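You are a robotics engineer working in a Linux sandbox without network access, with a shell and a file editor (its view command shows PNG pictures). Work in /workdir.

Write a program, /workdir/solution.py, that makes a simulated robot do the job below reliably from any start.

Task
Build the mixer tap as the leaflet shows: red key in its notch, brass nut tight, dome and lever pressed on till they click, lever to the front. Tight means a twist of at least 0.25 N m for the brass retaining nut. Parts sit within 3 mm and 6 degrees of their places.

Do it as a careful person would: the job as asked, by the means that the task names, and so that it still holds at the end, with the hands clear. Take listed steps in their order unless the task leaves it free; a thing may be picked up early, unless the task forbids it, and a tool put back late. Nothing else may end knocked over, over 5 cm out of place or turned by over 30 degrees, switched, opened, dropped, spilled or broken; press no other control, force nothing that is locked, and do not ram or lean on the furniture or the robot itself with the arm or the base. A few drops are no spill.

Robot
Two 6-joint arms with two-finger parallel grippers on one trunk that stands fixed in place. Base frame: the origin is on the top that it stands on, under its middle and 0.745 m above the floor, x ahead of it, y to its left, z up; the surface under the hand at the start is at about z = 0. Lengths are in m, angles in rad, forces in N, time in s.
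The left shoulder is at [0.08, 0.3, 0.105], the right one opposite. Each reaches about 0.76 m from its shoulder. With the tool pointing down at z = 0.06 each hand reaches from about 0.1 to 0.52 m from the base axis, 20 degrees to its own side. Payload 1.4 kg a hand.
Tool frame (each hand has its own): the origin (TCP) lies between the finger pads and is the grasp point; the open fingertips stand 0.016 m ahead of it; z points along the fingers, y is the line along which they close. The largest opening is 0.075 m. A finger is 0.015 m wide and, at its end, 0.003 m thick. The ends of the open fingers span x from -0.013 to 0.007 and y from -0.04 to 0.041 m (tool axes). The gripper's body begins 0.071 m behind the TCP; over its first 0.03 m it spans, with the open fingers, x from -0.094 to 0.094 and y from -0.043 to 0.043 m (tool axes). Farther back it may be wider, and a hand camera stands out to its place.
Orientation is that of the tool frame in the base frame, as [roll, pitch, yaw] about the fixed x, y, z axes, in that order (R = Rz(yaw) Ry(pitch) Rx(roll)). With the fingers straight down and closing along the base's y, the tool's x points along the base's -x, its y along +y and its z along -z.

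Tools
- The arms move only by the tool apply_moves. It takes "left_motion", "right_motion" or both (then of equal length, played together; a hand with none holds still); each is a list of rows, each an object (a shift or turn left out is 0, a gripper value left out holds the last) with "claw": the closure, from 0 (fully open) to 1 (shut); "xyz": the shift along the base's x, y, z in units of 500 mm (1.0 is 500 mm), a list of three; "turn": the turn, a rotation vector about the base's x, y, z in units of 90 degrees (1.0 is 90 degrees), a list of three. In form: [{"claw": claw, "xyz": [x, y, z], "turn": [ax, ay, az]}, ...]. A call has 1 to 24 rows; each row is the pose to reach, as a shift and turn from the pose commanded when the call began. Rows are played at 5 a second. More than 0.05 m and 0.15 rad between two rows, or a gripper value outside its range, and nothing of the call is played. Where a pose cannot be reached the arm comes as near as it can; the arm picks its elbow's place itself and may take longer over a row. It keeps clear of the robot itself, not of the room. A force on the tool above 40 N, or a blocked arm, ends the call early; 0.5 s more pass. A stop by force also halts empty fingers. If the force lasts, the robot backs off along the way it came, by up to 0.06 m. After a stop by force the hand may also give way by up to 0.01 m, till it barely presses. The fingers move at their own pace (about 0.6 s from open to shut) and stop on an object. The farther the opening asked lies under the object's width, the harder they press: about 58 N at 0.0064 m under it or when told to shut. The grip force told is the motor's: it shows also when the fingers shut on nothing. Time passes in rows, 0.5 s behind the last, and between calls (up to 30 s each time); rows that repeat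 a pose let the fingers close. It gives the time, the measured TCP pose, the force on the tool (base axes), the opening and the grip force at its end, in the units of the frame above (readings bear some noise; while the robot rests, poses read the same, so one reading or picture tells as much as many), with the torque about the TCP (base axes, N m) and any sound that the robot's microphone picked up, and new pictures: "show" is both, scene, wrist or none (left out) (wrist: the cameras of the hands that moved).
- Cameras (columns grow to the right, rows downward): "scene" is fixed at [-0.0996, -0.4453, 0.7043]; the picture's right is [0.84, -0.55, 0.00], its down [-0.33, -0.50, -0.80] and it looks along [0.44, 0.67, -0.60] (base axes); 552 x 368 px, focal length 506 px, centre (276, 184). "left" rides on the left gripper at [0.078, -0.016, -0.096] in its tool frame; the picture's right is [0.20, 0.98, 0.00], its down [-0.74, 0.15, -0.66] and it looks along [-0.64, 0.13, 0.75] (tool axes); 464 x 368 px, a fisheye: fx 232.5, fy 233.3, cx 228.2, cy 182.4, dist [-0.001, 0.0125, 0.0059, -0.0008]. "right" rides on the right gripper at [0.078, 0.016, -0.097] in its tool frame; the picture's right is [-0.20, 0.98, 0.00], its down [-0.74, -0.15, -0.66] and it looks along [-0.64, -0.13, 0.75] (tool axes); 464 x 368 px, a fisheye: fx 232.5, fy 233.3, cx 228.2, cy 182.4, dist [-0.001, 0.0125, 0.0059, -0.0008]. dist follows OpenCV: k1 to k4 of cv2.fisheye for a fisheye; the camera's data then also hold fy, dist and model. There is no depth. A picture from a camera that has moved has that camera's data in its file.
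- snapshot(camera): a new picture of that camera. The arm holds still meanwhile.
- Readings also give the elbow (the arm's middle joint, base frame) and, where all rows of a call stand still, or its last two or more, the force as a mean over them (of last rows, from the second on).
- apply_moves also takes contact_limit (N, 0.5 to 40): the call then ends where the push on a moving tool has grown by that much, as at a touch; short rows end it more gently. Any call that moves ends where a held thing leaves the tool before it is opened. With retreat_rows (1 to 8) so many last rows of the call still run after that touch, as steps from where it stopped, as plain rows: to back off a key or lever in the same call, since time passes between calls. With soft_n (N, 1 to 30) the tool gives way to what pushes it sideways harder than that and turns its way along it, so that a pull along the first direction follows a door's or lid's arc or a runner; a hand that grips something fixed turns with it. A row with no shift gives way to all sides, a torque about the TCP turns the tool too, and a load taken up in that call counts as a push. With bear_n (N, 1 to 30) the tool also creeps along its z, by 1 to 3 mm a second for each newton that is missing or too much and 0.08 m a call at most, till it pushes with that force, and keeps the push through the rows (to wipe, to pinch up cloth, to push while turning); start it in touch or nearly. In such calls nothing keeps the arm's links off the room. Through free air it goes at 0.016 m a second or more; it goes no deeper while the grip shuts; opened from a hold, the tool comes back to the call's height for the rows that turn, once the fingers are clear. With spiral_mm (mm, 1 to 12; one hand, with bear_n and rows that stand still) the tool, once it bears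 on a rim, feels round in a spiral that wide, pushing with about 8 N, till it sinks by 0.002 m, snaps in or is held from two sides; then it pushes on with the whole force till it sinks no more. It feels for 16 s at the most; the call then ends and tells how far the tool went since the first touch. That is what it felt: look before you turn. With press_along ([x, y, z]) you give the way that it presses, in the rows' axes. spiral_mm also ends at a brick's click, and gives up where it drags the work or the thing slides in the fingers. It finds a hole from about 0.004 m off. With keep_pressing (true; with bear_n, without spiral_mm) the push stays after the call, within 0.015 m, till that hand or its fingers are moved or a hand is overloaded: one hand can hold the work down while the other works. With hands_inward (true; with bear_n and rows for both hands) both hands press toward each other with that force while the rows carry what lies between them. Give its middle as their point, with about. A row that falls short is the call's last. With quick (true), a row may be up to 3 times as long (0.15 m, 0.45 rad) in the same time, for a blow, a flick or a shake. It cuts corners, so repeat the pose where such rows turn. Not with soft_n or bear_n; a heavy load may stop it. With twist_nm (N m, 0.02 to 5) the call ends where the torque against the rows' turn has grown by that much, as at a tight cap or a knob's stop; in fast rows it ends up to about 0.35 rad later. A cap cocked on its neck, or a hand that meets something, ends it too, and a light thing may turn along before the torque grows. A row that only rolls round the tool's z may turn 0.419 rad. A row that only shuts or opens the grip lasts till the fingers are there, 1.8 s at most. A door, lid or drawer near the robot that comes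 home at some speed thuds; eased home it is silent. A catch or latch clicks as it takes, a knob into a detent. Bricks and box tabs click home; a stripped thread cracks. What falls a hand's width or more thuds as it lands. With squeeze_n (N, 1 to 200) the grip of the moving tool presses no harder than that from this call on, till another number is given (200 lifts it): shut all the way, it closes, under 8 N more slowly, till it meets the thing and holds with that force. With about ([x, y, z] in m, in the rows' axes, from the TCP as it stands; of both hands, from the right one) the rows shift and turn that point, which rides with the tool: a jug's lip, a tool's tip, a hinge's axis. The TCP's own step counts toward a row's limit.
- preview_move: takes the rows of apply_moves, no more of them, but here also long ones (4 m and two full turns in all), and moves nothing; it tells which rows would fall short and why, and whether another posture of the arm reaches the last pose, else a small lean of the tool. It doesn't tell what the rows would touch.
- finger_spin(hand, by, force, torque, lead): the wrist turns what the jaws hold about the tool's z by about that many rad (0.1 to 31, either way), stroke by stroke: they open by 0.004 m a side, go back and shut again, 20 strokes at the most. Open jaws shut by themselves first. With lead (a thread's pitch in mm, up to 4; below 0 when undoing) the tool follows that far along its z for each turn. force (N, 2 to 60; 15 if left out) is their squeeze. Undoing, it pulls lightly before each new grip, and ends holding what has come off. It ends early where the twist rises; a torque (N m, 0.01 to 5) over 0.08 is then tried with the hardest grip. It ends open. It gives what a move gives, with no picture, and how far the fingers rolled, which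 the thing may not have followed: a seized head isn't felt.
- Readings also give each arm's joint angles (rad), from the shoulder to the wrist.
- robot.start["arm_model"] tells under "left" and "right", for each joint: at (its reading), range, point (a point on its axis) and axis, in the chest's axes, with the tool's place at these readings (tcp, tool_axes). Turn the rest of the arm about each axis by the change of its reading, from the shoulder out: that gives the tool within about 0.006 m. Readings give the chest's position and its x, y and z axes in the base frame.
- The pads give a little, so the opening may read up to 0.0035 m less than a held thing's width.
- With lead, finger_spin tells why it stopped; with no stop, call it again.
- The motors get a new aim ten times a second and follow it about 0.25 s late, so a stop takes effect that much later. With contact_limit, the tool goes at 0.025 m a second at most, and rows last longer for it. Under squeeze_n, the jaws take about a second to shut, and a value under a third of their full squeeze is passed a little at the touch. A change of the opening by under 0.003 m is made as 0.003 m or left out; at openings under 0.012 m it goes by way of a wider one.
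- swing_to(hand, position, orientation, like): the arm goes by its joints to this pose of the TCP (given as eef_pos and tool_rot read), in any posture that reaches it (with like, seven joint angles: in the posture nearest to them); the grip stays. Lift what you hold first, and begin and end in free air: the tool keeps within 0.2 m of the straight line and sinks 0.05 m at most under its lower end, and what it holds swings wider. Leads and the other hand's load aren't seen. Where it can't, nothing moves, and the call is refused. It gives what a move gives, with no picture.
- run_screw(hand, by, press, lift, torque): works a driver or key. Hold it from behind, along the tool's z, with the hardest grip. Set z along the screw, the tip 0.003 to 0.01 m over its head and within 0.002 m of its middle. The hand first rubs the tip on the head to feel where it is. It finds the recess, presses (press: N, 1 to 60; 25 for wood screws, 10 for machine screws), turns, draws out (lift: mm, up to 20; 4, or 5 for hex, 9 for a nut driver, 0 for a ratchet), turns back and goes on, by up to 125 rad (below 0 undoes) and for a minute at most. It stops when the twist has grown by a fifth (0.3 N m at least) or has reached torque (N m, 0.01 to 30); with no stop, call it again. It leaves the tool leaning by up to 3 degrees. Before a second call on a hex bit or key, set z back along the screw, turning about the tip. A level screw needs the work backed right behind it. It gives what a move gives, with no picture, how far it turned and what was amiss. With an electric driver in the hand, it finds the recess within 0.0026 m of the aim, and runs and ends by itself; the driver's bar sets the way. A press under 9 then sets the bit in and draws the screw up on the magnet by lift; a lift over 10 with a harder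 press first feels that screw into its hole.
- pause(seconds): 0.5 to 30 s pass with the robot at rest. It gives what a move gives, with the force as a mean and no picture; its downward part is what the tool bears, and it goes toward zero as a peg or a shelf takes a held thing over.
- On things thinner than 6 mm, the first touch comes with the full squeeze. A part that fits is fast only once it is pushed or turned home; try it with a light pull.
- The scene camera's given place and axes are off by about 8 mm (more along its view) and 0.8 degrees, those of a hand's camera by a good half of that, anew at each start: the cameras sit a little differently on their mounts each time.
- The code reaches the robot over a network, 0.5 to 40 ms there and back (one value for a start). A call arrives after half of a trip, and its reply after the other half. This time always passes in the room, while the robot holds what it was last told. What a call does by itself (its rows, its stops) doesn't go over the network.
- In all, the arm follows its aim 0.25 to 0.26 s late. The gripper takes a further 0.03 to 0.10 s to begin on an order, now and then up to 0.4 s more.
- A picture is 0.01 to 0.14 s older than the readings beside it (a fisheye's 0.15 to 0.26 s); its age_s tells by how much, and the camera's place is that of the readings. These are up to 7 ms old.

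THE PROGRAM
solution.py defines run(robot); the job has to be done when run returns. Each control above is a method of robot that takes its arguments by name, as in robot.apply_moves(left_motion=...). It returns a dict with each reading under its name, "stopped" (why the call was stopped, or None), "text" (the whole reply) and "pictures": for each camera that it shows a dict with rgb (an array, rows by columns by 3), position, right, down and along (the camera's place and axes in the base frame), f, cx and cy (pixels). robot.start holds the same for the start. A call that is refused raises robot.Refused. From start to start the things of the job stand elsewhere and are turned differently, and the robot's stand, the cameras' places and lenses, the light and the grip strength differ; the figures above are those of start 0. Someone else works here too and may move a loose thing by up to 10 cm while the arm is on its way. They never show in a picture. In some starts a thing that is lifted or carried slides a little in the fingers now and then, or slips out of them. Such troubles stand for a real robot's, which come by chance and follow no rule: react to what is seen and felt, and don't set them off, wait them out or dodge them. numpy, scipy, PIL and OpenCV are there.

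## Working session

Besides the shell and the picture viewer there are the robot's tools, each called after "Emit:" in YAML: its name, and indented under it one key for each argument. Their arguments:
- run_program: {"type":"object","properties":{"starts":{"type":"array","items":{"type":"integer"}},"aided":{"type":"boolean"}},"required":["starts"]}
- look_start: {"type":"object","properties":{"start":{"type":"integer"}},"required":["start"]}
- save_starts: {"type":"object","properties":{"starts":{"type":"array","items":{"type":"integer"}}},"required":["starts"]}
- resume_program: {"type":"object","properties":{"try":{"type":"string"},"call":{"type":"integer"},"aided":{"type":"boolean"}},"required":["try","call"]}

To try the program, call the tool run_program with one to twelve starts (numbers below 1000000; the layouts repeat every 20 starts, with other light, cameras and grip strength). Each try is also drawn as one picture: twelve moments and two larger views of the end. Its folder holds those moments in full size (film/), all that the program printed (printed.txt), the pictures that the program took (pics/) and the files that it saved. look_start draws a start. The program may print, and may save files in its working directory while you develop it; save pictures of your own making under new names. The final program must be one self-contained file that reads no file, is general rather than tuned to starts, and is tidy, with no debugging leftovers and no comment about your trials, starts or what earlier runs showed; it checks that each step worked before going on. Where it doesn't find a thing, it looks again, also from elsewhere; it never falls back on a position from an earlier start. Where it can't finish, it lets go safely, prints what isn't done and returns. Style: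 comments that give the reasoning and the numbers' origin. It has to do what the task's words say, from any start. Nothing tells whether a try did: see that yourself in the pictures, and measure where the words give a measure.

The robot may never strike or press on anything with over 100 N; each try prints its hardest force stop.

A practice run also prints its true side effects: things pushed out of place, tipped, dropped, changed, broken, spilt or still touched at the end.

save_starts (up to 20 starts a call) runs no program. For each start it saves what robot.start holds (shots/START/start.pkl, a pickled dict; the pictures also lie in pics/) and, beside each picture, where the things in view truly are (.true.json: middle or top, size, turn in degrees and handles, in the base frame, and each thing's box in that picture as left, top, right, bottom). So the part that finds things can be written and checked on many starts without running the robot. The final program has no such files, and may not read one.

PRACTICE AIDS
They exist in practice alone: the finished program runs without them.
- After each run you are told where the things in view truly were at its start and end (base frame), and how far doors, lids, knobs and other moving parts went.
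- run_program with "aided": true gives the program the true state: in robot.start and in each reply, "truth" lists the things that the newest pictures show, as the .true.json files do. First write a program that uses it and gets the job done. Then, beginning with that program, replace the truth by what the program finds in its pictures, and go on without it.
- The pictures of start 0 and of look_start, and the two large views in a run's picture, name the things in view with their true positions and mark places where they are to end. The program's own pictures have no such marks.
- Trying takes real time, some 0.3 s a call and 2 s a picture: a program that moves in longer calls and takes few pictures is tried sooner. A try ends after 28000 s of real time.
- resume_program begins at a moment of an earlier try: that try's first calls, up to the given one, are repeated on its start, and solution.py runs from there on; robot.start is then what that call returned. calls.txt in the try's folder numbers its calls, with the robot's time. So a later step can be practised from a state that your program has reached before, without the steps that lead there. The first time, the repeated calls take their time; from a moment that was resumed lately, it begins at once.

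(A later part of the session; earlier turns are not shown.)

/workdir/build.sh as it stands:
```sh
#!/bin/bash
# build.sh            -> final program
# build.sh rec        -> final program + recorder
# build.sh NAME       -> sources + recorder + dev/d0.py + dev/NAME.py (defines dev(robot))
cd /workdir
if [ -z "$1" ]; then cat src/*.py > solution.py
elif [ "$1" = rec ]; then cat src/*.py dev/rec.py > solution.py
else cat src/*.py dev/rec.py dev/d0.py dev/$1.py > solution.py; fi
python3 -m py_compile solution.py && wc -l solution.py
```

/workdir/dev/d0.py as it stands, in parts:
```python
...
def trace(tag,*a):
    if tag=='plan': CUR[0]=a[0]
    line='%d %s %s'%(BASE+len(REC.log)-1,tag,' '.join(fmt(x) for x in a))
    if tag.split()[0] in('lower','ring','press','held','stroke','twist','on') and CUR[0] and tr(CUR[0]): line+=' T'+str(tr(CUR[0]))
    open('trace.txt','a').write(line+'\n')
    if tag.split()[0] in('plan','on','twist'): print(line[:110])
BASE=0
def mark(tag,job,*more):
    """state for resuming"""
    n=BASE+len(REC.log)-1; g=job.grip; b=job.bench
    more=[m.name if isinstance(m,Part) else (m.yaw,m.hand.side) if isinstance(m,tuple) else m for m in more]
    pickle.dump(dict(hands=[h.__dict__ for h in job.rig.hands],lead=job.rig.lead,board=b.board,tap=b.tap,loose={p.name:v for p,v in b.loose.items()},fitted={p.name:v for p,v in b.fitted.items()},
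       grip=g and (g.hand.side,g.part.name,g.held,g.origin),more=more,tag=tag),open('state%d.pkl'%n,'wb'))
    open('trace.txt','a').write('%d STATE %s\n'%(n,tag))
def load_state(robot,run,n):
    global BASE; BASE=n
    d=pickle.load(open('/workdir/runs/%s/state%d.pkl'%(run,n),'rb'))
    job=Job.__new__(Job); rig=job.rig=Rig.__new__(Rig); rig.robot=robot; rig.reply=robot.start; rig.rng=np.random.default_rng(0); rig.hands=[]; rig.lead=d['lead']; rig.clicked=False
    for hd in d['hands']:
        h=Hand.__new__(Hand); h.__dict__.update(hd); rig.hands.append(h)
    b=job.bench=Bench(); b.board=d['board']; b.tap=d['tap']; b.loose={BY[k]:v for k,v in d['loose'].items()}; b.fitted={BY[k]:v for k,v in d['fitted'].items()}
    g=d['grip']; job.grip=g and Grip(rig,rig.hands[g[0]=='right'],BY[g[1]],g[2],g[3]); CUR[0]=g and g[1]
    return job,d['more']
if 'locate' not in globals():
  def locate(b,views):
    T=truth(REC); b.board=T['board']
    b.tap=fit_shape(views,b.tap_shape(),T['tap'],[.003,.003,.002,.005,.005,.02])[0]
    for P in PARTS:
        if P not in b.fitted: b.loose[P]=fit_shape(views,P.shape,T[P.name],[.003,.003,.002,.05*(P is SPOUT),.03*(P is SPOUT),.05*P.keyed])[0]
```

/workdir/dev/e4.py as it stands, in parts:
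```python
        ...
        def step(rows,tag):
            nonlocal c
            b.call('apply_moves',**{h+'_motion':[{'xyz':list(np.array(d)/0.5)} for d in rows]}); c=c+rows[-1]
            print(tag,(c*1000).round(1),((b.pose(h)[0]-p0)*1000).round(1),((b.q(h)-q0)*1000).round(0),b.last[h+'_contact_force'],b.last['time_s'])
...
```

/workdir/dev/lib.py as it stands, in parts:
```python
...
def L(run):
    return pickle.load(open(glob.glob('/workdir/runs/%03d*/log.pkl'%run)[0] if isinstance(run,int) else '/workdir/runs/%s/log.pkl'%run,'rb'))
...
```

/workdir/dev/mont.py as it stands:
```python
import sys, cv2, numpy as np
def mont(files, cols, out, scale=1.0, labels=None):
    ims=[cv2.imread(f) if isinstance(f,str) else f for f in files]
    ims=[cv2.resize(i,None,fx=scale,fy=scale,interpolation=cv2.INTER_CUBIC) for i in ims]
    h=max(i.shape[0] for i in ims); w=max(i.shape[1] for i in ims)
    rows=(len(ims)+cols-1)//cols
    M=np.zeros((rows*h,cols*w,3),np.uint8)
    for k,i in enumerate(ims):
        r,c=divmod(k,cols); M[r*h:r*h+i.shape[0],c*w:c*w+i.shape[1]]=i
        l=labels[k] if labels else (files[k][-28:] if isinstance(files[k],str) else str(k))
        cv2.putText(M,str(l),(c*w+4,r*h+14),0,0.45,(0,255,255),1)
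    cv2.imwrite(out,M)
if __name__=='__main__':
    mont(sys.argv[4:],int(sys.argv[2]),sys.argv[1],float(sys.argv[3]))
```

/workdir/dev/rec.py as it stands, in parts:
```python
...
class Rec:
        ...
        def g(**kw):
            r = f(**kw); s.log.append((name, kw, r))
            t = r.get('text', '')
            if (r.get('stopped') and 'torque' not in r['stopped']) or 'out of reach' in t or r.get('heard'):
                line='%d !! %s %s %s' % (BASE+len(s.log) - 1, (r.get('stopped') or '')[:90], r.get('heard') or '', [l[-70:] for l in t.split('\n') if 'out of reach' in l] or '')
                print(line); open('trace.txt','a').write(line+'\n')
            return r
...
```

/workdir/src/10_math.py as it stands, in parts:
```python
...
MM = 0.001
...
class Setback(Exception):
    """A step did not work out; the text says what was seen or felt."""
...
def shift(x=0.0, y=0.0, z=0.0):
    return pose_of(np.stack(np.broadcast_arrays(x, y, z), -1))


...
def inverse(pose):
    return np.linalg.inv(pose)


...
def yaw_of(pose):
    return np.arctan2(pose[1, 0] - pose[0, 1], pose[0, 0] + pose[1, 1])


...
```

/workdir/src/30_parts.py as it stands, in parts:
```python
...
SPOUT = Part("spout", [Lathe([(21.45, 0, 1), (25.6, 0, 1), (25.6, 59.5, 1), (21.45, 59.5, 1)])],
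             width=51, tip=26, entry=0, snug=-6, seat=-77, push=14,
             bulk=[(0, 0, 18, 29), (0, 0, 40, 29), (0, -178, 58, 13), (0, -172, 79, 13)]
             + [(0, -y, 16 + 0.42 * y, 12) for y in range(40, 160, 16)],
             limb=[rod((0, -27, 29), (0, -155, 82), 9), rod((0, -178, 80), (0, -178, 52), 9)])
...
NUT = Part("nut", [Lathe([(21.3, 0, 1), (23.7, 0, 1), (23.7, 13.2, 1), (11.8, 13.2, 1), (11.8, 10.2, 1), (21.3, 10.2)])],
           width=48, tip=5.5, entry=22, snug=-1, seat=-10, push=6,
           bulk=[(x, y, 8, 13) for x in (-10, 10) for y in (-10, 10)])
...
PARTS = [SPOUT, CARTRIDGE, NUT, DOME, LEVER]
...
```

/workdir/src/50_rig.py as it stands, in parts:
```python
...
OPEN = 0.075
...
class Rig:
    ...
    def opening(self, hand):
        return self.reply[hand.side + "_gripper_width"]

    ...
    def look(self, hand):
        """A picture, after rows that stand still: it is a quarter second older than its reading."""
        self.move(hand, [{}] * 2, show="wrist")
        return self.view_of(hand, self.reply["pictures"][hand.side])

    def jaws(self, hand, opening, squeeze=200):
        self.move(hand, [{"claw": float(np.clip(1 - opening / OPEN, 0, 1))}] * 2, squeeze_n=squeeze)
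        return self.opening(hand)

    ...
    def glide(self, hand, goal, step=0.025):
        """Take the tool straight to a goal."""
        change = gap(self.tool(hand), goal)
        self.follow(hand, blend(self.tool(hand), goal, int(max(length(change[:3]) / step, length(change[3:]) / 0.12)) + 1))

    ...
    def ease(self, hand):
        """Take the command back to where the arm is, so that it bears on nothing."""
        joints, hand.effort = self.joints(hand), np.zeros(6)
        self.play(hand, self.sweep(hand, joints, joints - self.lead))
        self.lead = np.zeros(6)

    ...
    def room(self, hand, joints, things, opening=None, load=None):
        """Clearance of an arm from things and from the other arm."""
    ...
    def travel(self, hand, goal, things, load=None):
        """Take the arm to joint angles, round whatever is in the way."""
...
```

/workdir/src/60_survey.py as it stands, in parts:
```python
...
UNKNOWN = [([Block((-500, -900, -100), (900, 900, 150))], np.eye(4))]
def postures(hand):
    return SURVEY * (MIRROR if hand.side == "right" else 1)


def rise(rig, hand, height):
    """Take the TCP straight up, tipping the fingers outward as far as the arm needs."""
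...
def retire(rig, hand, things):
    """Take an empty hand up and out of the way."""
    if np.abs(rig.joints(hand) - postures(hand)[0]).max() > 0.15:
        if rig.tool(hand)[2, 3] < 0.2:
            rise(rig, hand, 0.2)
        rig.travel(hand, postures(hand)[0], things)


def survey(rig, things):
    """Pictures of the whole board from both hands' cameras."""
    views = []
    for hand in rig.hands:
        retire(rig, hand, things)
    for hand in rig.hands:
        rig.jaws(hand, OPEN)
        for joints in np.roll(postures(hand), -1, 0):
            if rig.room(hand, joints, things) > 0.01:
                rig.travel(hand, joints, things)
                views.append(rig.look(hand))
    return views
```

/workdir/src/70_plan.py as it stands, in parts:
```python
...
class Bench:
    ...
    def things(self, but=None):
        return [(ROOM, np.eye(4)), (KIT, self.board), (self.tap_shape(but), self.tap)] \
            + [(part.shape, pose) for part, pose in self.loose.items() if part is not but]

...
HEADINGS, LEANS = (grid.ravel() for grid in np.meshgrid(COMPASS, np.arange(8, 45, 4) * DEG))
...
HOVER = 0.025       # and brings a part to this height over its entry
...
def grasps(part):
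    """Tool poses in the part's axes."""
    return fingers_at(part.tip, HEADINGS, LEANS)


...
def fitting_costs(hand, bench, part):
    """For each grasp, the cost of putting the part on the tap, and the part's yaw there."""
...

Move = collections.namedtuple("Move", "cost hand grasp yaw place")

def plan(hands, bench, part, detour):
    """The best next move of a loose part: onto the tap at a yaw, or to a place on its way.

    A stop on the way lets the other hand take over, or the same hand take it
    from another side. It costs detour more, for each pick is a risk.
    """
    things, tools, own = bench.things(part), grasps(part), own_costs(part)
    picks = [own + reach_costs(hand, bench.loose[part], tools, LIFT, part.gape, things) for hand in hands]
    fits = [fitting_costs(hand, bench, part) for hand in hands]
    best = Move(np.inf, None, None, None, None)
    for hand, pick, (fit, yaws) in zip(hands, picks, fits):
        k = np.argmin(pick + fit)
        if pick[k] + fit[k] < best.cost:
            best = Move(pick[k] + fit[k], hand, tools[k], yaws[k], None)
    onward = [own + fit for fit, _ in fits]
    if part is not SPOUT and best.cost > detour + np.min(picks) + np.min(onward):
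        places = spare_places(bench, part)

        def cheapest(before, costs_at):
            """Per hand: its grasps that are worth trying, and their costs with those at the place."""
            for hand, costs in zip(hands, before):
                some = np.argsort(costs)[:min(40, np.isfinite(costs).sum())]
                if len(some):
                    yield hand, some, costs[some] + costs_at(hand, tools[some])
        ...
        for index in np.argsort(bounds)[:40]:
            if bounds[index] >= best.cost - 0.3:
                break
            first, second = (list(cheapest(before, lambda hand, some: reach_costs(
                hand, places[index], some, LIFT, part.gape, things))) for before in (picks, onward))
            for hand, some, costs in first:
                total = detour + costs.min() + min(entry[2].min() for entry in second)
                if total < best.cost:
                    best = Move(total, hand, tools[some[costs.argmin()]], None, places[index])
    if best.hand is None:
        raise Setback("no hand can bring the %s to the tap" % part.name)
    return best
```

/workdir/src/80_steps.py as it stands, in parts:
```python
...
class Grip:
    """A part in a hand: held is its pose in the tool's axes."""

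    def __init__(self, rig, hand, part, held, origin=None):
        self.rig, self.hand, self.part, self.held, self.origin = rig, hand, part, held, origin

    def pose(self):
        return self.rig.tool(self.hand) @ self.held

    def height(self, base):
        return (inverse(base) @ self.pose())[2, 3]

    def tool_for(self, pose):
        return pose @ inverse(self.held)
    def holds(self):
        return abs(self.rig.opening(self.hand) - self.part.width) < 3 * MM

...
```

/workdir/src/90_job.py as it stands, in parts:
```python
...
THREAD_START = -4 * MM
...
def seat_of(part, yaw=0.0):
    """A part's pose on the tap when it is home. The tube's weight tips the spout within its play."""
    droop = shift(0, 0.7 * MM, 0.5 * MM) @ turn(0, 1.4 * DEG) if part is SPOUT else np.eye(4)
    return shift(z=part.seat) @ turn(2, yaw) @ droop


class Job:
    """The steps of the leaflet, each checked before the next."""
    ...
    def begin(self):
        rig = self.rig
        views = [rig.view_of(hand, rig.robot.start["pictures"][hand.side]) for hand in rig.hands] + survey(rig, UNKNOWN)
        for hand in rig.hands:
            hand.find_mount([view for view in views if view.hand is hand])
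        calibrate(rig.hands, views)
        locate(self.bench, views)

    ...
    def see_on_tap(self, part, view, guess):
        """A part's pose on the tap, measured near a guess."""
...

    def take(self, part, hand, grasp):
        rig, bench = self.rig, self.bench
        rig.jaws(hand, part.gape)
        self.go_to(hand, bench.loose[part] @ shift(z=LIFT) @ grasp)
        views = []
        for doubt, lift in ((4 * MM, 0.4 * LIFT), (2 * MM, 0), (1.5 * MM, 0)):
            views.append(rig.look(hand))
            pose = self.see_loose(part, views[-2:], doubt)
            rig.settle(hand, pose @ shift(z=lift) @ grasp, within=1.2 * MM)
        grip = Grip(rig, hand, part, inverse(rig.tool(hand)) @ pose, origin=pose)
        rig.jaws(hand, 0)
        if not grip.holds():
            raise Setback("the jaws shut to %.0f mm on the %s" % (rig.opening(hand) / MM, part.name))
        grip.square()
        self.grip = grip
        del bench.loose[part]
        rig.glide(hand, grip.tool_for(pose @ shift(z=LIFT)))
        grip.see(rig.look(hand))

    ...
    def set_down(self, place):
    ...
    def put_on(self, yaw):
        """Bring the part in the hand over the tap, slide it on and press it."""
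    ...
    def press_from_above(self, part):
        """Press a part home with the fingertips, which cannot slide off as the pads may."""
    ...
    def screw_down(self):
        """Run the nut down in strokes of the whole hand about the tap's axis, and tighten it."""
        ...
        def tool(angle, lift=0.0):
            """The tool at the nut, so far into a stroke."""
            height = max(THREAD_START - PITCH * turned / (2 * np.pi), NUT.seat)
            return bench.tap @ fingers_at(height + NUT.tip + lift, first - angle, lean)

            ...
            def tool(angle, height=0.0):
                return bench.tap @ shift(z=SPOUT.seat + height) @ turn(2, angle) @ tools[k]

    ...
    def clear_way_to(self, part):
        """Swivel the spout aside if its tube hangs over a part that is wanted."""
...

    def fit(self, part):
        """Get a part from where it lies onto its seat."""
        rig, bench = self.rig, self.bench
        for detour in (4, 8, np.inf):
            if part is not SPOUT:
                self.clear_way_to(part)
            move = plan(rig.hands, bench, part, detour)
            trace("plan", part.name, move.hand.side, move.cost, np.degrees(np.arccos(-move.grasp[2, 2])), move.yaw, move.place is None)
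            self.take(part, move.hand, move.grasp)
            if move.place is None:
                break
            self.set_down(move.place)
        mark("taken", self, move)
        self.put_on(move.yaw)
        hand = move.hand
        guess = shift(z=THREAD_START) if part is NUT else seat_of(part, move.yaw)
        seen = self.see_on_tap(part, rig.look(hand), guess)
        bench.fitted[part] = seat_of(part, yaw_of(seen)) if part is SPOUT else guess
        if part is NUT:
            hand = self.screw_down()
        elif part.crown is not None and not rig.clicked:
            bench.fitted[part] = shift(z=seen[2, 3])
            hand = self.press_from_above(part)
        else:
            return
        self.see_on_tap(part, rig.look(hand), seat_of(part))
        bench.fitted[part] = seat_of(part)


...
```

```bash
cd /workdir; cat dev/lib.py; cat runs/022_start0/trace.txt; cat runs/022_start0/printed.txt; tail -12 runs/022_start0/calls.txt; ls runs/022_start0
```

```text
import glob,pickle,json,sys,time
sys.path.insert(0,'/workdir/dev')
from mont import mont
for _f in sorted(glob.glob('/workdir/src/*.py')): exec(compile(open(_f).read(),_f,'exec'))
np.set_printoptions(precision=4,suppress=True,linewidth=170)
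def L(run):
    return pickle.load(open(glob.glob('/workdir/runs/%03d*/log.pkl'%run)[0] if isinstance(run,int) else '/workdir/runs/%s/log.pkl'%run,'rb'))
def state(log,i):
    while 'left_eef_pos' not in log[i][2]: i-=1
    return log[i][2]
def read_pose(r,h): return pose_of(r[h+'_eef_pos'],Rotation.from_euler('xyz',r[h+'_tool_rot']).as_matrix())
def V(log,i,cam=None):
    d=log[i][2]['pictures']; cam=cam or list(d)[0]; v=View(d[cam])
    if cam!='scene':
        s=state(log,i); v.hand=cam; v.reading=read_pose(s,cam); v.tool=v.reading; v.opening=s[cam+'_gripper_width']; v.mount=inverse(v.reading)@v.pose
    return v
def gam(im,g=0.7): return (255*(im/255.)**g).astype(np.uint8)
def draw(v,pts=(),centre=None,half=None,out=400,g=0.7,rot=None):
    """pts: list of Nx3 base-frame arrays; upright crop about centre (+-half m) or the whole picture"""
    cols=[(0,255,0),(0,0,255),(255,128,0),(0,255,255),(255,0,255)]
    if centre is None:
        s=out/368; im=cv2.resize(gam(v.rgb[...,::-1],g),None,fx=s,fy=s,interpolation=cv2.INTER_CUBIC); f=lambda P:(v.project(P)+.5)*s-.5
    else:
        T=np.array(centre,float); a=unit(T-v.eye); r=unit(np.cross(a,UP)); d=np.cross(a,r); res=2*half/out; D=length(T-v.eye)
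        x,y=np.meshgrid((np.arange(out)-out/2)*res,(np.arange(out)-out/2)*res)
        im=gam(sample(v.rgb,v.project(T+x[...,None]*r+y[...,None]*d),cv2.INTER_CUBIC)[...,::-1],g).copy()
        f=lambda P:np.c_[(P-v.eye)@r,(P-v.eye)@d]/((P-v.eye)@a)[:,None]*D/res+out/2
    for k,P in enumerate(pts):
        if len(P):
            for u in f(np.asarray(P)):
                if np.abs(u).max()<5000: cv2.circle(im,(int(u[0]*16),int(u[1]*16)),12,cols[k%5],-1,cv2.LINE_AA,4)
    if centre is None and v.hand and rot is not False: im=cv2.rotate(im,cv2.ROTATE_180)
    return im
def outline(v,shape,pose,px=4,hiding=()):
    back=inverse(pose); e=carry(back,v.eye)
    return carry(pose,seen_contours(shape,e,px*length(e)/v.focal[0],[(o,back@p) for o,p in hiding])[0])
def start(s): return [('start',{},pickle.load(open('/workdir/shots/%d/start.pkl'%s,'rb')))]
def HV(log,i,hands,cam=None):
    v=V(log,i,cam); v.hand=hands[v.hand]; v.hand.place(v); v.i=i; return v
def calib(log,idx,st=None):
    hands={h:Hand(h,st or log[0][2]) for h in('left','right')}
    views=[HV(log,i,hands,h) for i in idx for h in (log[i][2].get('pictures') or {}) if h!='scene']
    q=[hd.find_mount([v for v in views if v.hand is hd][:6]) for hd in hands.values()]
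    return hands,views,q,calibrate(list(hands.values()),views)
NAMES={'granite offcut with the tap body':'tap','swivel spout':'spout','tap cartridge':'cartridge','brass retaining nut':'nut','chrome dome':'dome','tap lever':'lever','tap kit board':'board','mixer tap leaflet':'leaflet'}
def true_poses(things):
    o={}
    for t in things:
        n=NAMES.get(t['name']); c=np.array(t['centre']); Y=turn(2,t['yaw']*DEG)
        if n=='tap': o[n]=shift(c[0],c[1],t['foot_top_z'][1])@Y@shift(y=0.0453)
        elif n=='spout': o[n]=shift(*c)@Y@turn(0,t['tilt']*DEG)@shift(0,0.081,-0.0455)
        elif n=='board': o[n]=shift(c[0],c[1],0.009)@Y@turn(2,np.pi/2)
        elif n=='leaflet': o[n]=shift(c[0],c[1],0)@Y
        elif n: o[n]=shift(*c)@Y@shift(0,{'lever':.0405,'cartridge':.0015}.get(n,0),-{'lever':.0158,'cartridge':.0337,'nut':.007,'dome':.0142}[n])
    return o
def S(s):
    log=pickle.load(open(glob.glob('/workdir/runs/00[789]_start%d/log.pkl'%s)[0],'rb'))
    T={}
    for l in log: T.update(true_poses(l[2].get('truth',[])))
    return log,T
def SC(s,fresh=False):
    """calibrated survey of start s (cached poses)"""
    import os
    log,T=S(s); idx=[i for i,l in enumerate(log) if l[2].get('pictures')]; f='/workdir/dev/cache/s%d.pkl'%s
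    if fresh or not os.path.exists(f):
        hands,views,q,n=calib(log,idx); os.makedirs('/workdir/dev/cache',exist_ok=True)
        pickle.dump(({k:h.__dict__ for k,h in hands.items()},[v.pose for v in views],q,n),open(f,'wb'))
    hd,poses,q,n=pickle.load(open(f,'rb'))
    hands={k:Hand(k,log[0][2]) for k in hd}
    for k in hd: hands[k].__dict__.update(hd[k])
    views=[HV(log,i,hands,h) for i in idx for h in log[i][2]['pictures'] if h!='scene']
    for v,p in zip(views,poses): v.pose=p; v.tool=p@inverse(v.hand.mount)
    return hands,views,T,(q,n)
def ST(f):
    d=pickle.load(open('/workdir/runs/'+f,'rb')); hands={}
    for hd in d['hands']:
        h=Hand.__new__(Hand); h.__dict__.update(hd); hands[h.side]=h
    return hands,d
def mm(g): return (np.asarray(g)*np.repeat([1000,57.3],3)[:len(g)]).round(1)
def pics(log): return [i for i,l in enumerate(log) if l[2].get('pictures')]

BY={p.name:p for p in PARTS}
def bench_of(T):
    b=Bench(); b.board=T['board']; b.tap=T['tap']; b.loose={P:T[P.name] for P in PARTS}; return b
def HB(s):
    log,T=S(s); hd=pickle.load(open('/workdir/dev/cache/s%d.pkl'%s,'rb'))[0]
    hands=[Hand(k,log[0][2]) for k in('left','right')]
    for h in hands: h.__dict__.update(hd[h.side])
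    return hands,bench_of(T)
32 plan spout left 1.53 20.00 0.00 True
35 see spout [0.8 -1.9 -0.1 0.8 0.1 -0.5] 0.48
40 see spout [-0.4 0.1 0.5 -0.3 0.2 -0.1] 0.41
43 see spout [-0 1.2 0.2 0.4 -0 -0.5] 0.38
47 !! stopped in row 1 (left hand): the held thing left the tool; the commanded pose is now the   
32 plan spout left 1.53 20.00 0.00 True
47 !! stopped in row 1 (left hand): the held thing left the tool; the commanded pose is now the   
SETBACK stopped in row 1 (left hand): the held thing left the tool; the commanded pose is now the measured one
real 83 s
36 77.1 s apply_moves
37 77.8 s apply_moves
38 78.6 s apply_moves
39 79.3 s apply_moves
40 80.2 s apply_moves
41 81.2 s apply_moves
42 81.9 s apply_moves
43 82.8 s apply_moves
44 83.8 s apply_moves
45 84.9 s apply_moves
46 86.1 s apply_moves
47 87.1 s apply_moves
calls.txt
film
film.png
log.pkl
pics
printed.txt
solution.py
trace.txt
```

```bash
cd /workdir; cat > /tmp/a.py <<'E'
exec(open('/workdir/dev/lib.py').read())
log=L(22)
for i in range(43,48):
    n,kw,r=log[i]
    print(i,{k:(v if not isinstance(v,list) else len(v)) for k,v in kw.items()},r['left_gripper_width'],r['left_grip_force'],r['left_eef_pos'],r['left_contact_force'],r['left_moment'])
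print(log[47][2]['text'])
print(log[47][1])
E
python3 /tmp/a.py; ls runs/022_start0/film runs/022_start0/pics
```

```text
43 {'left_motion': 2, 'show': 'wrist'} 0.0699 0.1 [0.4442, 0.4581, 0.0457] [-1.4, -1.2, 0.1] [-0.01, 0.0, 0.03]
44 {'left_motion': 1} 0.0699 0.0 [0.4435, 0.4593, 0.0482] [-2.6, -1.4, -0.8] [-0.01, -0.03, 0.05]
45 {'left_motion': 2, 'squeeze_n': 200} 0.0508 57.9 [0.4437, 0.4597, 0.0481] [-4.5, -3.9, -0.3] [0.04, 0.02, 0.03]
46 {'left_motion': 3} 0.0519 0.0 [0.4428, 0.4586, 0.0929] [-2.9, -1.7, -2.8] [0.03, -0.09, -0.04]
47 {'left_motion': 2, 'show': 'wrist'} 0.0 35.4 [0.4433, 0.4594, 0.0958] [0.2, 0.1, 0.6] [-0.01, -0.03, -0.01]
time_s: 87.1
left_eef_pos: [0.4433, 0.4594, 0.0958]
left_tool_rot: [-3.13, 0.309, 2.74]
left_contact_force: [0.2, 0.1, 0.6]
left_mean force: [-2.92, -1.25, -2.28]
left_moment: [-0.01, -0.03, -0.01]
left_gripper_width: 0.0
left_grip_force: 35.4
left_joint angles: [-0.412, 0.485, 0.0, 1.319, 1.129, 1.34, -0.792]
left_elbow: [0.191, 0.3569, 0.339]
right_eef_pos: [0.3095, -0.502, 0.2382]
right_tool_rot: [-2.789, 0.223, -2.054]
right_contact_force: [0.3, -0.5, 0.4]
right_mean force: [0.04, 0.7, 0.0]
right_moment: [-0.01, 0.01, -0.03]
right_gripper_width: 0.0751
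right_grip_force: 0.0
right_joint angles: [-0.693, -0.038, 0.0, 1.435, 1.435, 1.292, -1.695]
right_elbow: [0.0671, -0.3061, 0.3689]
left joints allow a turn about the tool's z of: [1.222, -2.967]
chest position: [-0.0001, -0.0, 0.1049]
chest axes: [[1.0, 0.0, 0.0], [0.0, 1.0, 0.0], [0.0, 0.0, 1.0]]
stopped in row 1 (left hand): the held thing left the tool; the commanded pose is now the measured one
{'left_motion': [{}, {}], 'show': 'wrist'}
runs/022_start0/film:
00_0s.png
01_6s.png
02_18s.png
03_24s.png
04_30s.png
05_42s.png
06_47s.png
07_59s.png
08_64s.png
09_73s.png
10_84s.png
11_87s.png

runs/022_start0/pics:
000_left.json
000_left.png
000_right.json
000_right.png
000_scene.json
000_scene.png
009_left.json
009_left.png
011_left.json
011_left.png
014_left.json
014_left.png
017_left.json
017_left.png
019_left.json
019_left.png
024_left.json
024_left.png
028_right.json
028_right.png
030_right.json
030_right.png
033_right.json
033_right.png
036_right.json
036_right.png
038_right.json
038_right.png
043_right.json
043_right.png
047_left.json
047_left.png
053_left.json
053_left.png
056_left.json
056_left.png
061_left.json
061_left.png
```

View /workdir/runs/022_start0/film.png

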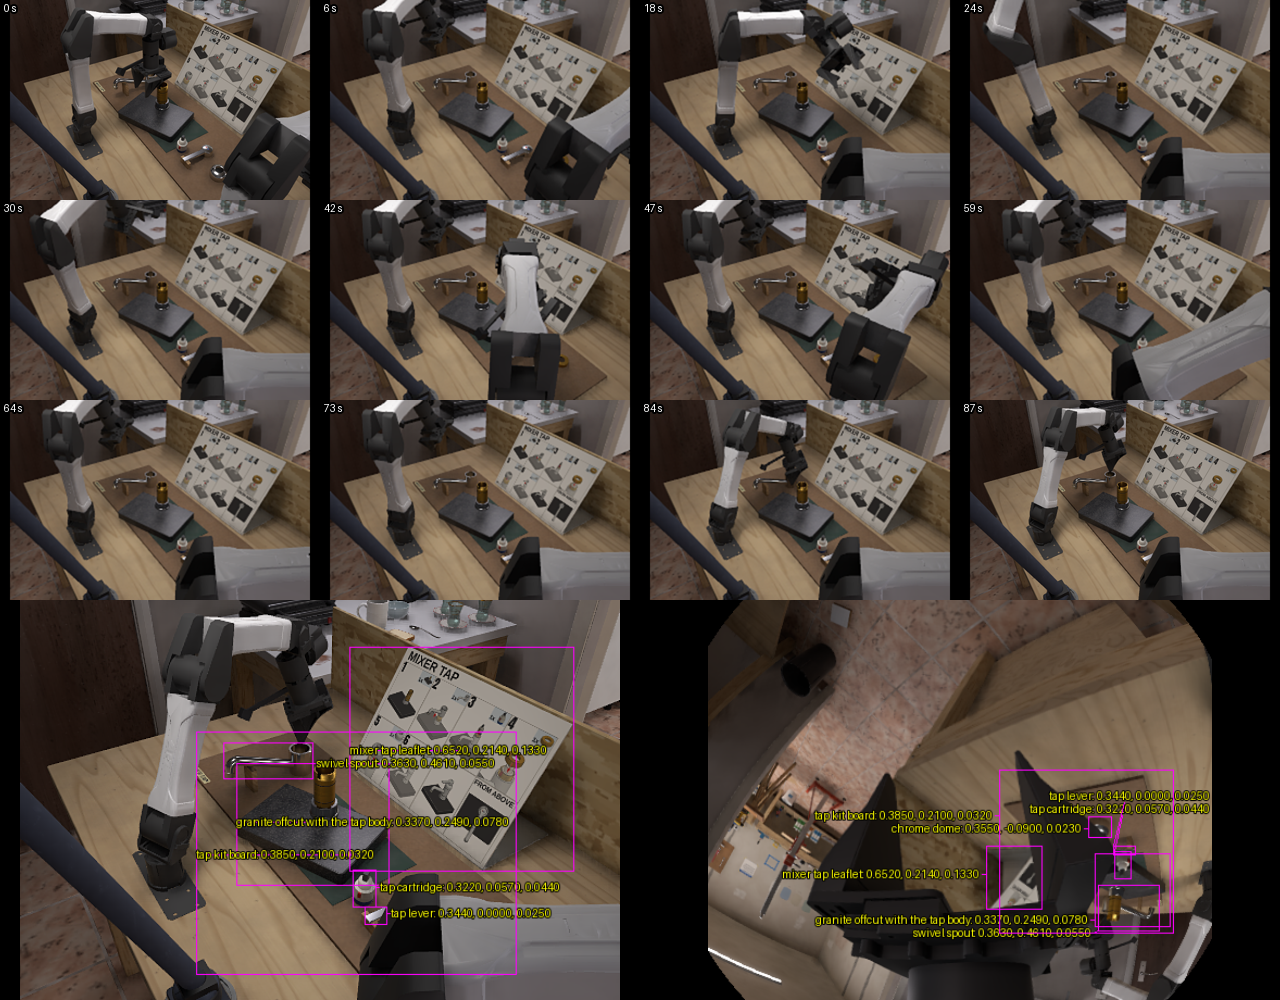

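```bash
cd /workdir
python3 - <<'E'
import re
p='src/70_plan.py'; s=open(p).read()
s=s.replace('''Move = collections.namedtuple("Move", "cost hand grasp yaw place")''','''Move = collections.namedtuple("Move", "cost hand grasp place")''')
s=s.replace('''"""The best next move of a loose part: onto the tap at a yaw, or to a place on its way.''','''"""The best next move of a loose part: onto the tap, or to a place on its way.''')
s=s.replace('''    fits = [fitting_costs(hand, bench, part) for hand in hands]
    best = Move(np.inf, None, None, None, None)
    for hand, pick, (fit, yaws) in zip(hands, picks, fits):
        k = np.argmin(pick + fit)
        if pick[k] + fit[k] < best.cost:
            best = Move(pick[k] + fit[k], hand, tools[k], yaws[k], None)
    onward = [own + fit for fit, _ in fits]
''','''    fits = [fitting_costs(hand, bench, part)[0] for hand in hands]
    best = Move(np.inf, None, None, None)
    for hand, pick, fit in zip(hands, picks, fits):
        k = np.argmin(pick + fit)
        if pick[k] + fit[k] < best.cost:
            best = Move(pick[k] + fit[k], hand, k, None)
    onward = [own + fit for fit in fits]
''')
s=s.replace("best = Move(total, hand, tools[some[costs.argmin()]], None, places[index])","best = Move(total, hand, some[costs.argmin()], places[index])")
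open(p,'w').write(s)

p='src/80_steps.py'; s=open(p).read()
s=s.replace('''    """A part in a hand: held is its pose in the tool's axes."""

    def __init__(self, rig, hand, part, held, origin=None):
        self.rig, self.hand, self.part, self.held, self.origin = rig, hand, part, held, origin
''','''    """A part in a hand: held is its pose in the tool's axes, origin where it was taken and grasp how."""

    def __init__(self, rig, hand, part, held, origin=None, grasp=None):
        self.rig, self.hand, self.part, self.held, self.origin, self.grasp = rig, hand, part, held, origin, grasp
''')
open(p,'w').write(s)

p='src/60_survey.py'; s=open(p).read()
a=s.index('def survey(')
s=s[:a]+'''def survey(rig, hands, things):
    """Pictures of the whole board from the cameras of these empty hands."""
    views = []
    for hand in hands:
        retire(rig, hand, things)
    for hand in hands:
        rig.jaws(hand, OPEN)
        for joints in np.roll(postures(hand), -1, 0):
            if rig.room(hand, joints, things) > 0.01:
                rig.travel(hand, joints, things)
                views.append(rig.look(hand))
    return views
'''
open(p,'w').write(s)

p='src/90_job.py'; s=open(p).read()
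s=s.replace("+ survey(rig, UNKNOWN)","+ survey(rig, rig.hands, UNKNOWN)")
s=s.replace('''    def take(self, part, hand, grasp):
        rig, bench = self.rig, self.bench
''','''    def take(self, part, hand, index):
        rig, bench, grasp = self.rig, self.bench, grasps(part)[index]
''')
s=s.replace("inverse(rig.tool(hand)) @ pose, origin=pose)","inverse(rig.tool(hand)) @ pose, pose, index)")
a=s.index('    def fit(self, part):')
s=s[:a]+'''    def fetch(self, part):
        """Get a part into a hand that can put it on the tap. Returns its yaw there."""
        rig, bench = self.rig, self.bench
        for detour in (4, 8, np.inf, np.inf):
            place = None
            if self.grip is None:
                if part is not SPOUT:
                    self.clear_way_to(part)
                move = plan(rig.hands, bench, part, detour)
                trace("plan", part.name, move.hand.side, move.cost, np.degrees([HEADINGS[move.grasp], LEANS[move.grasp]]), move.place is None)
                self.take(part, move.hand, move.grasp)
                place = move.place
            if place is None:
                costs, yaws = fitting_costs(self.grip.hand, bench, part)
                if np.isfinite(costs[self.grip.grasp]):
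                    return yaws[self.grip.grasp]
            self.set_down(self.grip.origin if place is None else place)
        raise Setback("no hand can bring the %s to the tap" % part.name)

    def fit(self, part):
        """Get a part from where it is onto its seat."""
        rig, bench = self.rig, self.bench
        if part not in bench.fitted:
            yaw = self.fetch(part)
            hand = self.grip.hand
            mark("taken", self, yaw)
            self.put_on(yaw)
            guess = shift(z=THREAD_START) if part is NUT else seat_of(part, yaw)
            seen = self.see_on_tap(part, rig.look(hand), guess)
            bench.fitted[part] = seat_of(part, yaw_of(seen)) if part is SPOUT else shift(z=seen[2, 3]) if part.crown is not None and not rig.clicked else guess
        if part is NUT:
            hand = self.screw_down()
        elif part.crown is not None and not rig.clicked:
            hand = self.press_from_above(part)
        else:
            return
        self.see_on_tap(part, rig.look(hand), seat_of(part))
        bench.fitted[part] = seat_of(part)

    # ------------------------------------------------------------ after a setback

    def draw_back(self):
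        """Take the load off the arms and raise them, with the part if a hand still has it."""
        rig = self.rig
        for hand in rig.hands:
            if rig.tool(hand)[2, 3] > 0.215:
                continue
            rig.ease(hand)
            grip = self.grip if self.grip is not None and self.grip.hand is hand else None
            if grip is not None and grip.holds():
                above = self.bench.tap[2, 3] + grip.part.entry + HOVER - grip.pose()[2, 3]
                rig.glide(hand, shift(z=np.clip(above, 0.005, 0.11)) @ rig.tool(hand), step=0.005)
            else:
                if rig.opening(hand) > 5 * MM:
                    rig.jaws(hand, rig.opening(hand) + 0.015)
                rise(rig, hand, 0.215)

    def look_again(self):
        """Find everything anew that is not in a hand."""
        rig, bench = self.rig, self.bench
        if self.grip is not None and not self.grip.holds():
            self.grip = None
        busy = [] if self.grip is None else [self.grip.hand]
        views = [rig.look(hand) for hand in busy]
        views += survey(rig, [hand for hand in rig.hands if hand not in busy], bench.things() + UNKNOWN)
        locate(bench, views, self.grip and self.grip.part)

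    def insist(self, step, *what):
        """Do a step, and after a setback look again and try anew."""
        for tries_left in range(5, -1, -1):
            try:
                if tries_left < 5:
                    self.draw_back()
                    self.look_again()
                return step(*what)
            except Setback as why:
                print("Setback: %s" % why)
                trace("setback", why)
                if not tries_left:
                    raise


def run(robot):
    job = Job(robot)
    job.begin()
    for part in PARTS:
        job.insist(job.fit, part)
        mark("fitted", job, part)
    job.insist(job.swivel, 0)
    for hand in job.rig.hands:
        retire(job.rig, hand, job.bench.things())
'''
open(p,'w').write(s)

p='dev/d0.py'; s=open(p).read()
s=s.replace("def locate(b,views):","def locate(b,views,held=None):").replace("if P not in b.fitted: b.loose","if P not in b.fitted and P is not held: b.loose")
s=s.replace("g.held,g.origin)","g.held,g.origin,g.grasp)").replace("BY[g[1]],g[2],g[3])","BY[g[1]],*g[2:])")
s=s.replace("(m.yaw,m.hand.side) if isinstance(m,tuple) else m","m")
s=s.replace("in('plan','on','twist')","in('plan',)")
open(p,'w').write(s)
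E
./build.sh full
```

```text
1730 solution.py
```

Emit:
run_program:
  starts: [0,2]
  aided: true

```text
start 0: the program ran to its end; ended at 900 s after 595 calls; force stops 0; side effects: tap lever is still touched; picture: runs/023_start0/film.png
truly, at the start (base frame, m): granite offcut with the tap body middle [0.337, 0.249, 0.078], turned -67.0 degrees; swivel spout middle [0.364, 0.46, 0.055], turned -90.0 degrees; tap cartridge middle [0.322, 0.057, 0.044], turned -64.0 degrees; brass retaining nut middle [0.455, -0.09, 0.016], turned -90.0 degrees; chrome dome middle [0.355, -0.09, 0.023], turned -90.0 degrees; tap lever middle [0.344, 0.0, 0.025], turned -90.0 degrees; tap kit board middle [0.385, 0.21, 0.032], turned -90.0 degrees; mixer tap leaflet middle [0.652, 0.214, 0.133], turned -90.0 degrees
truly, at the end (base frame, m): granite offcut with the tap body middle [0.338, 0.249, 0.078], turned -67.0 degrees; swivel spout middle [0.304, 0.235, 0.113], turned -68.0 degrees; tap cartridge middle [0.378, 0.265, 0.143], turned -67.0 degrees; chrome dome middle [0.38, 0.266, 0.144], turned -46.0 degrees; tap lever middle [0.352, 0.248, 0.218], turned -67.0 degrees; tap kit board middle [0.385, 0.21, 0.032], turned -90.0 degrees; mixer tap leaflet middle [0.652, 0.214, 0.133], turned -90.0 degrees
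32 plan spout left 1.54 [67.5 20] True
Setback: the spout hangs on an edge, 79 mm over its seat
146 plan cartridge left 2.14 [90 28] True
198 plan nut left 4.01 [45 28] True
348 plan dome left 2.58 [37.5 20] True
387 !!  snap 
391 plan lever left 1.89 [75 24] True
402 !! stopped in row 3 (left hand): the held thing left the tool; the commanded pose is now the   
Setback: stopped in row 3 (left hand): the held thing left the tool; the commanded pose is now the measured one
433 plan lever left 1.94 [75 24] True
Setback: the lever does not show on the tap
Setback: no hand can bring the lever to the tap
542 plan lever left 2.98 [82.5 24] True
560 !!   ['t 4 at its end (1 is at the shoulder); short by 0.009 m and 0.035 rad)']
Setback: the left arm cannot reach along that way
577 !!   ['t 4 at its end (1 is at the shoulder); short by 0.007 m and 0.087 rad)']
Setback: the left arm cannot reach along that way
594 !!   ['t 4 at its end (1 is at the shoulder); short by 0.009 m and 0.087 rad)']
Setback: the left arm cannot reach along that way
SETBACK the left arm cannot reach along that way
real 1180 s

start 2: the program ran to its end; ended at 672 s after 472 calls; force stops 0; side effects: none; picture: runs/023_start2/film.png
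truly, at the start (base frame, m): granite offcut with the tap body middle [0.277, 0.084, 0.078], turned 2.0 degrees; swivel spout middle [0.415, 0.421, 0.034], turned 94.0 degrees; tap cartridge middle [0.431, -0.067, 0.043], turned -99.0 degrees; brass retaining nut middle [0.405, -0.19, 0.016], turned -90.0 degrees; chrome dome middle [0.305, -0.19, 0.023], turned -90.0 degrees; tap lever middle [0.294, -0.1, 0.025], turned -90.0 degrees; tap kit board middle [0.335, 0.11, 0.032], turned -90.0 degrees; mixer tap leaflet middle [0.599, 0.114, 0.133], turned -88.0 degrees
truly, at the end (base frame, m): granite offcut with the tap body middle [0.278, 0.084, 0.078], turned 2.0 degrees; swivel spout middle [0.283, 0.048, 0.113], turned 5.0 degrees; tap cartridge middle [0.276, 0.127, 0.143], turned 2.0 degrees; chrome dome middle [0.276, 0.129, 0.144], turned -50.0 degrees; tap lever middle [0.277, 0.088, 0.177], turned 1.0 degrees; tap kit board middle [0.335, 0.11, 0.032], turned -90.0 degrees
32 plan spout left 0.68 [300 20] True
99 plan cartridge left 5.04 [0 32] True
164 plan nut right 3.08 [105 32] True
309 plan dome right 2.84 [112.5 28] True
361 !!  snap 
386 plan lever right 4.28 [90 36] True
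404 !!   ["can't take that pose from this posture; short by 0.019 m and 0.07 rad)"]
Setback: the tap is not where it was
409 !!   [' 15: the arm would meet the other arm; short by 0.023 m and 0.052 rad)']
450 !!  snap 
real 1001 s
```

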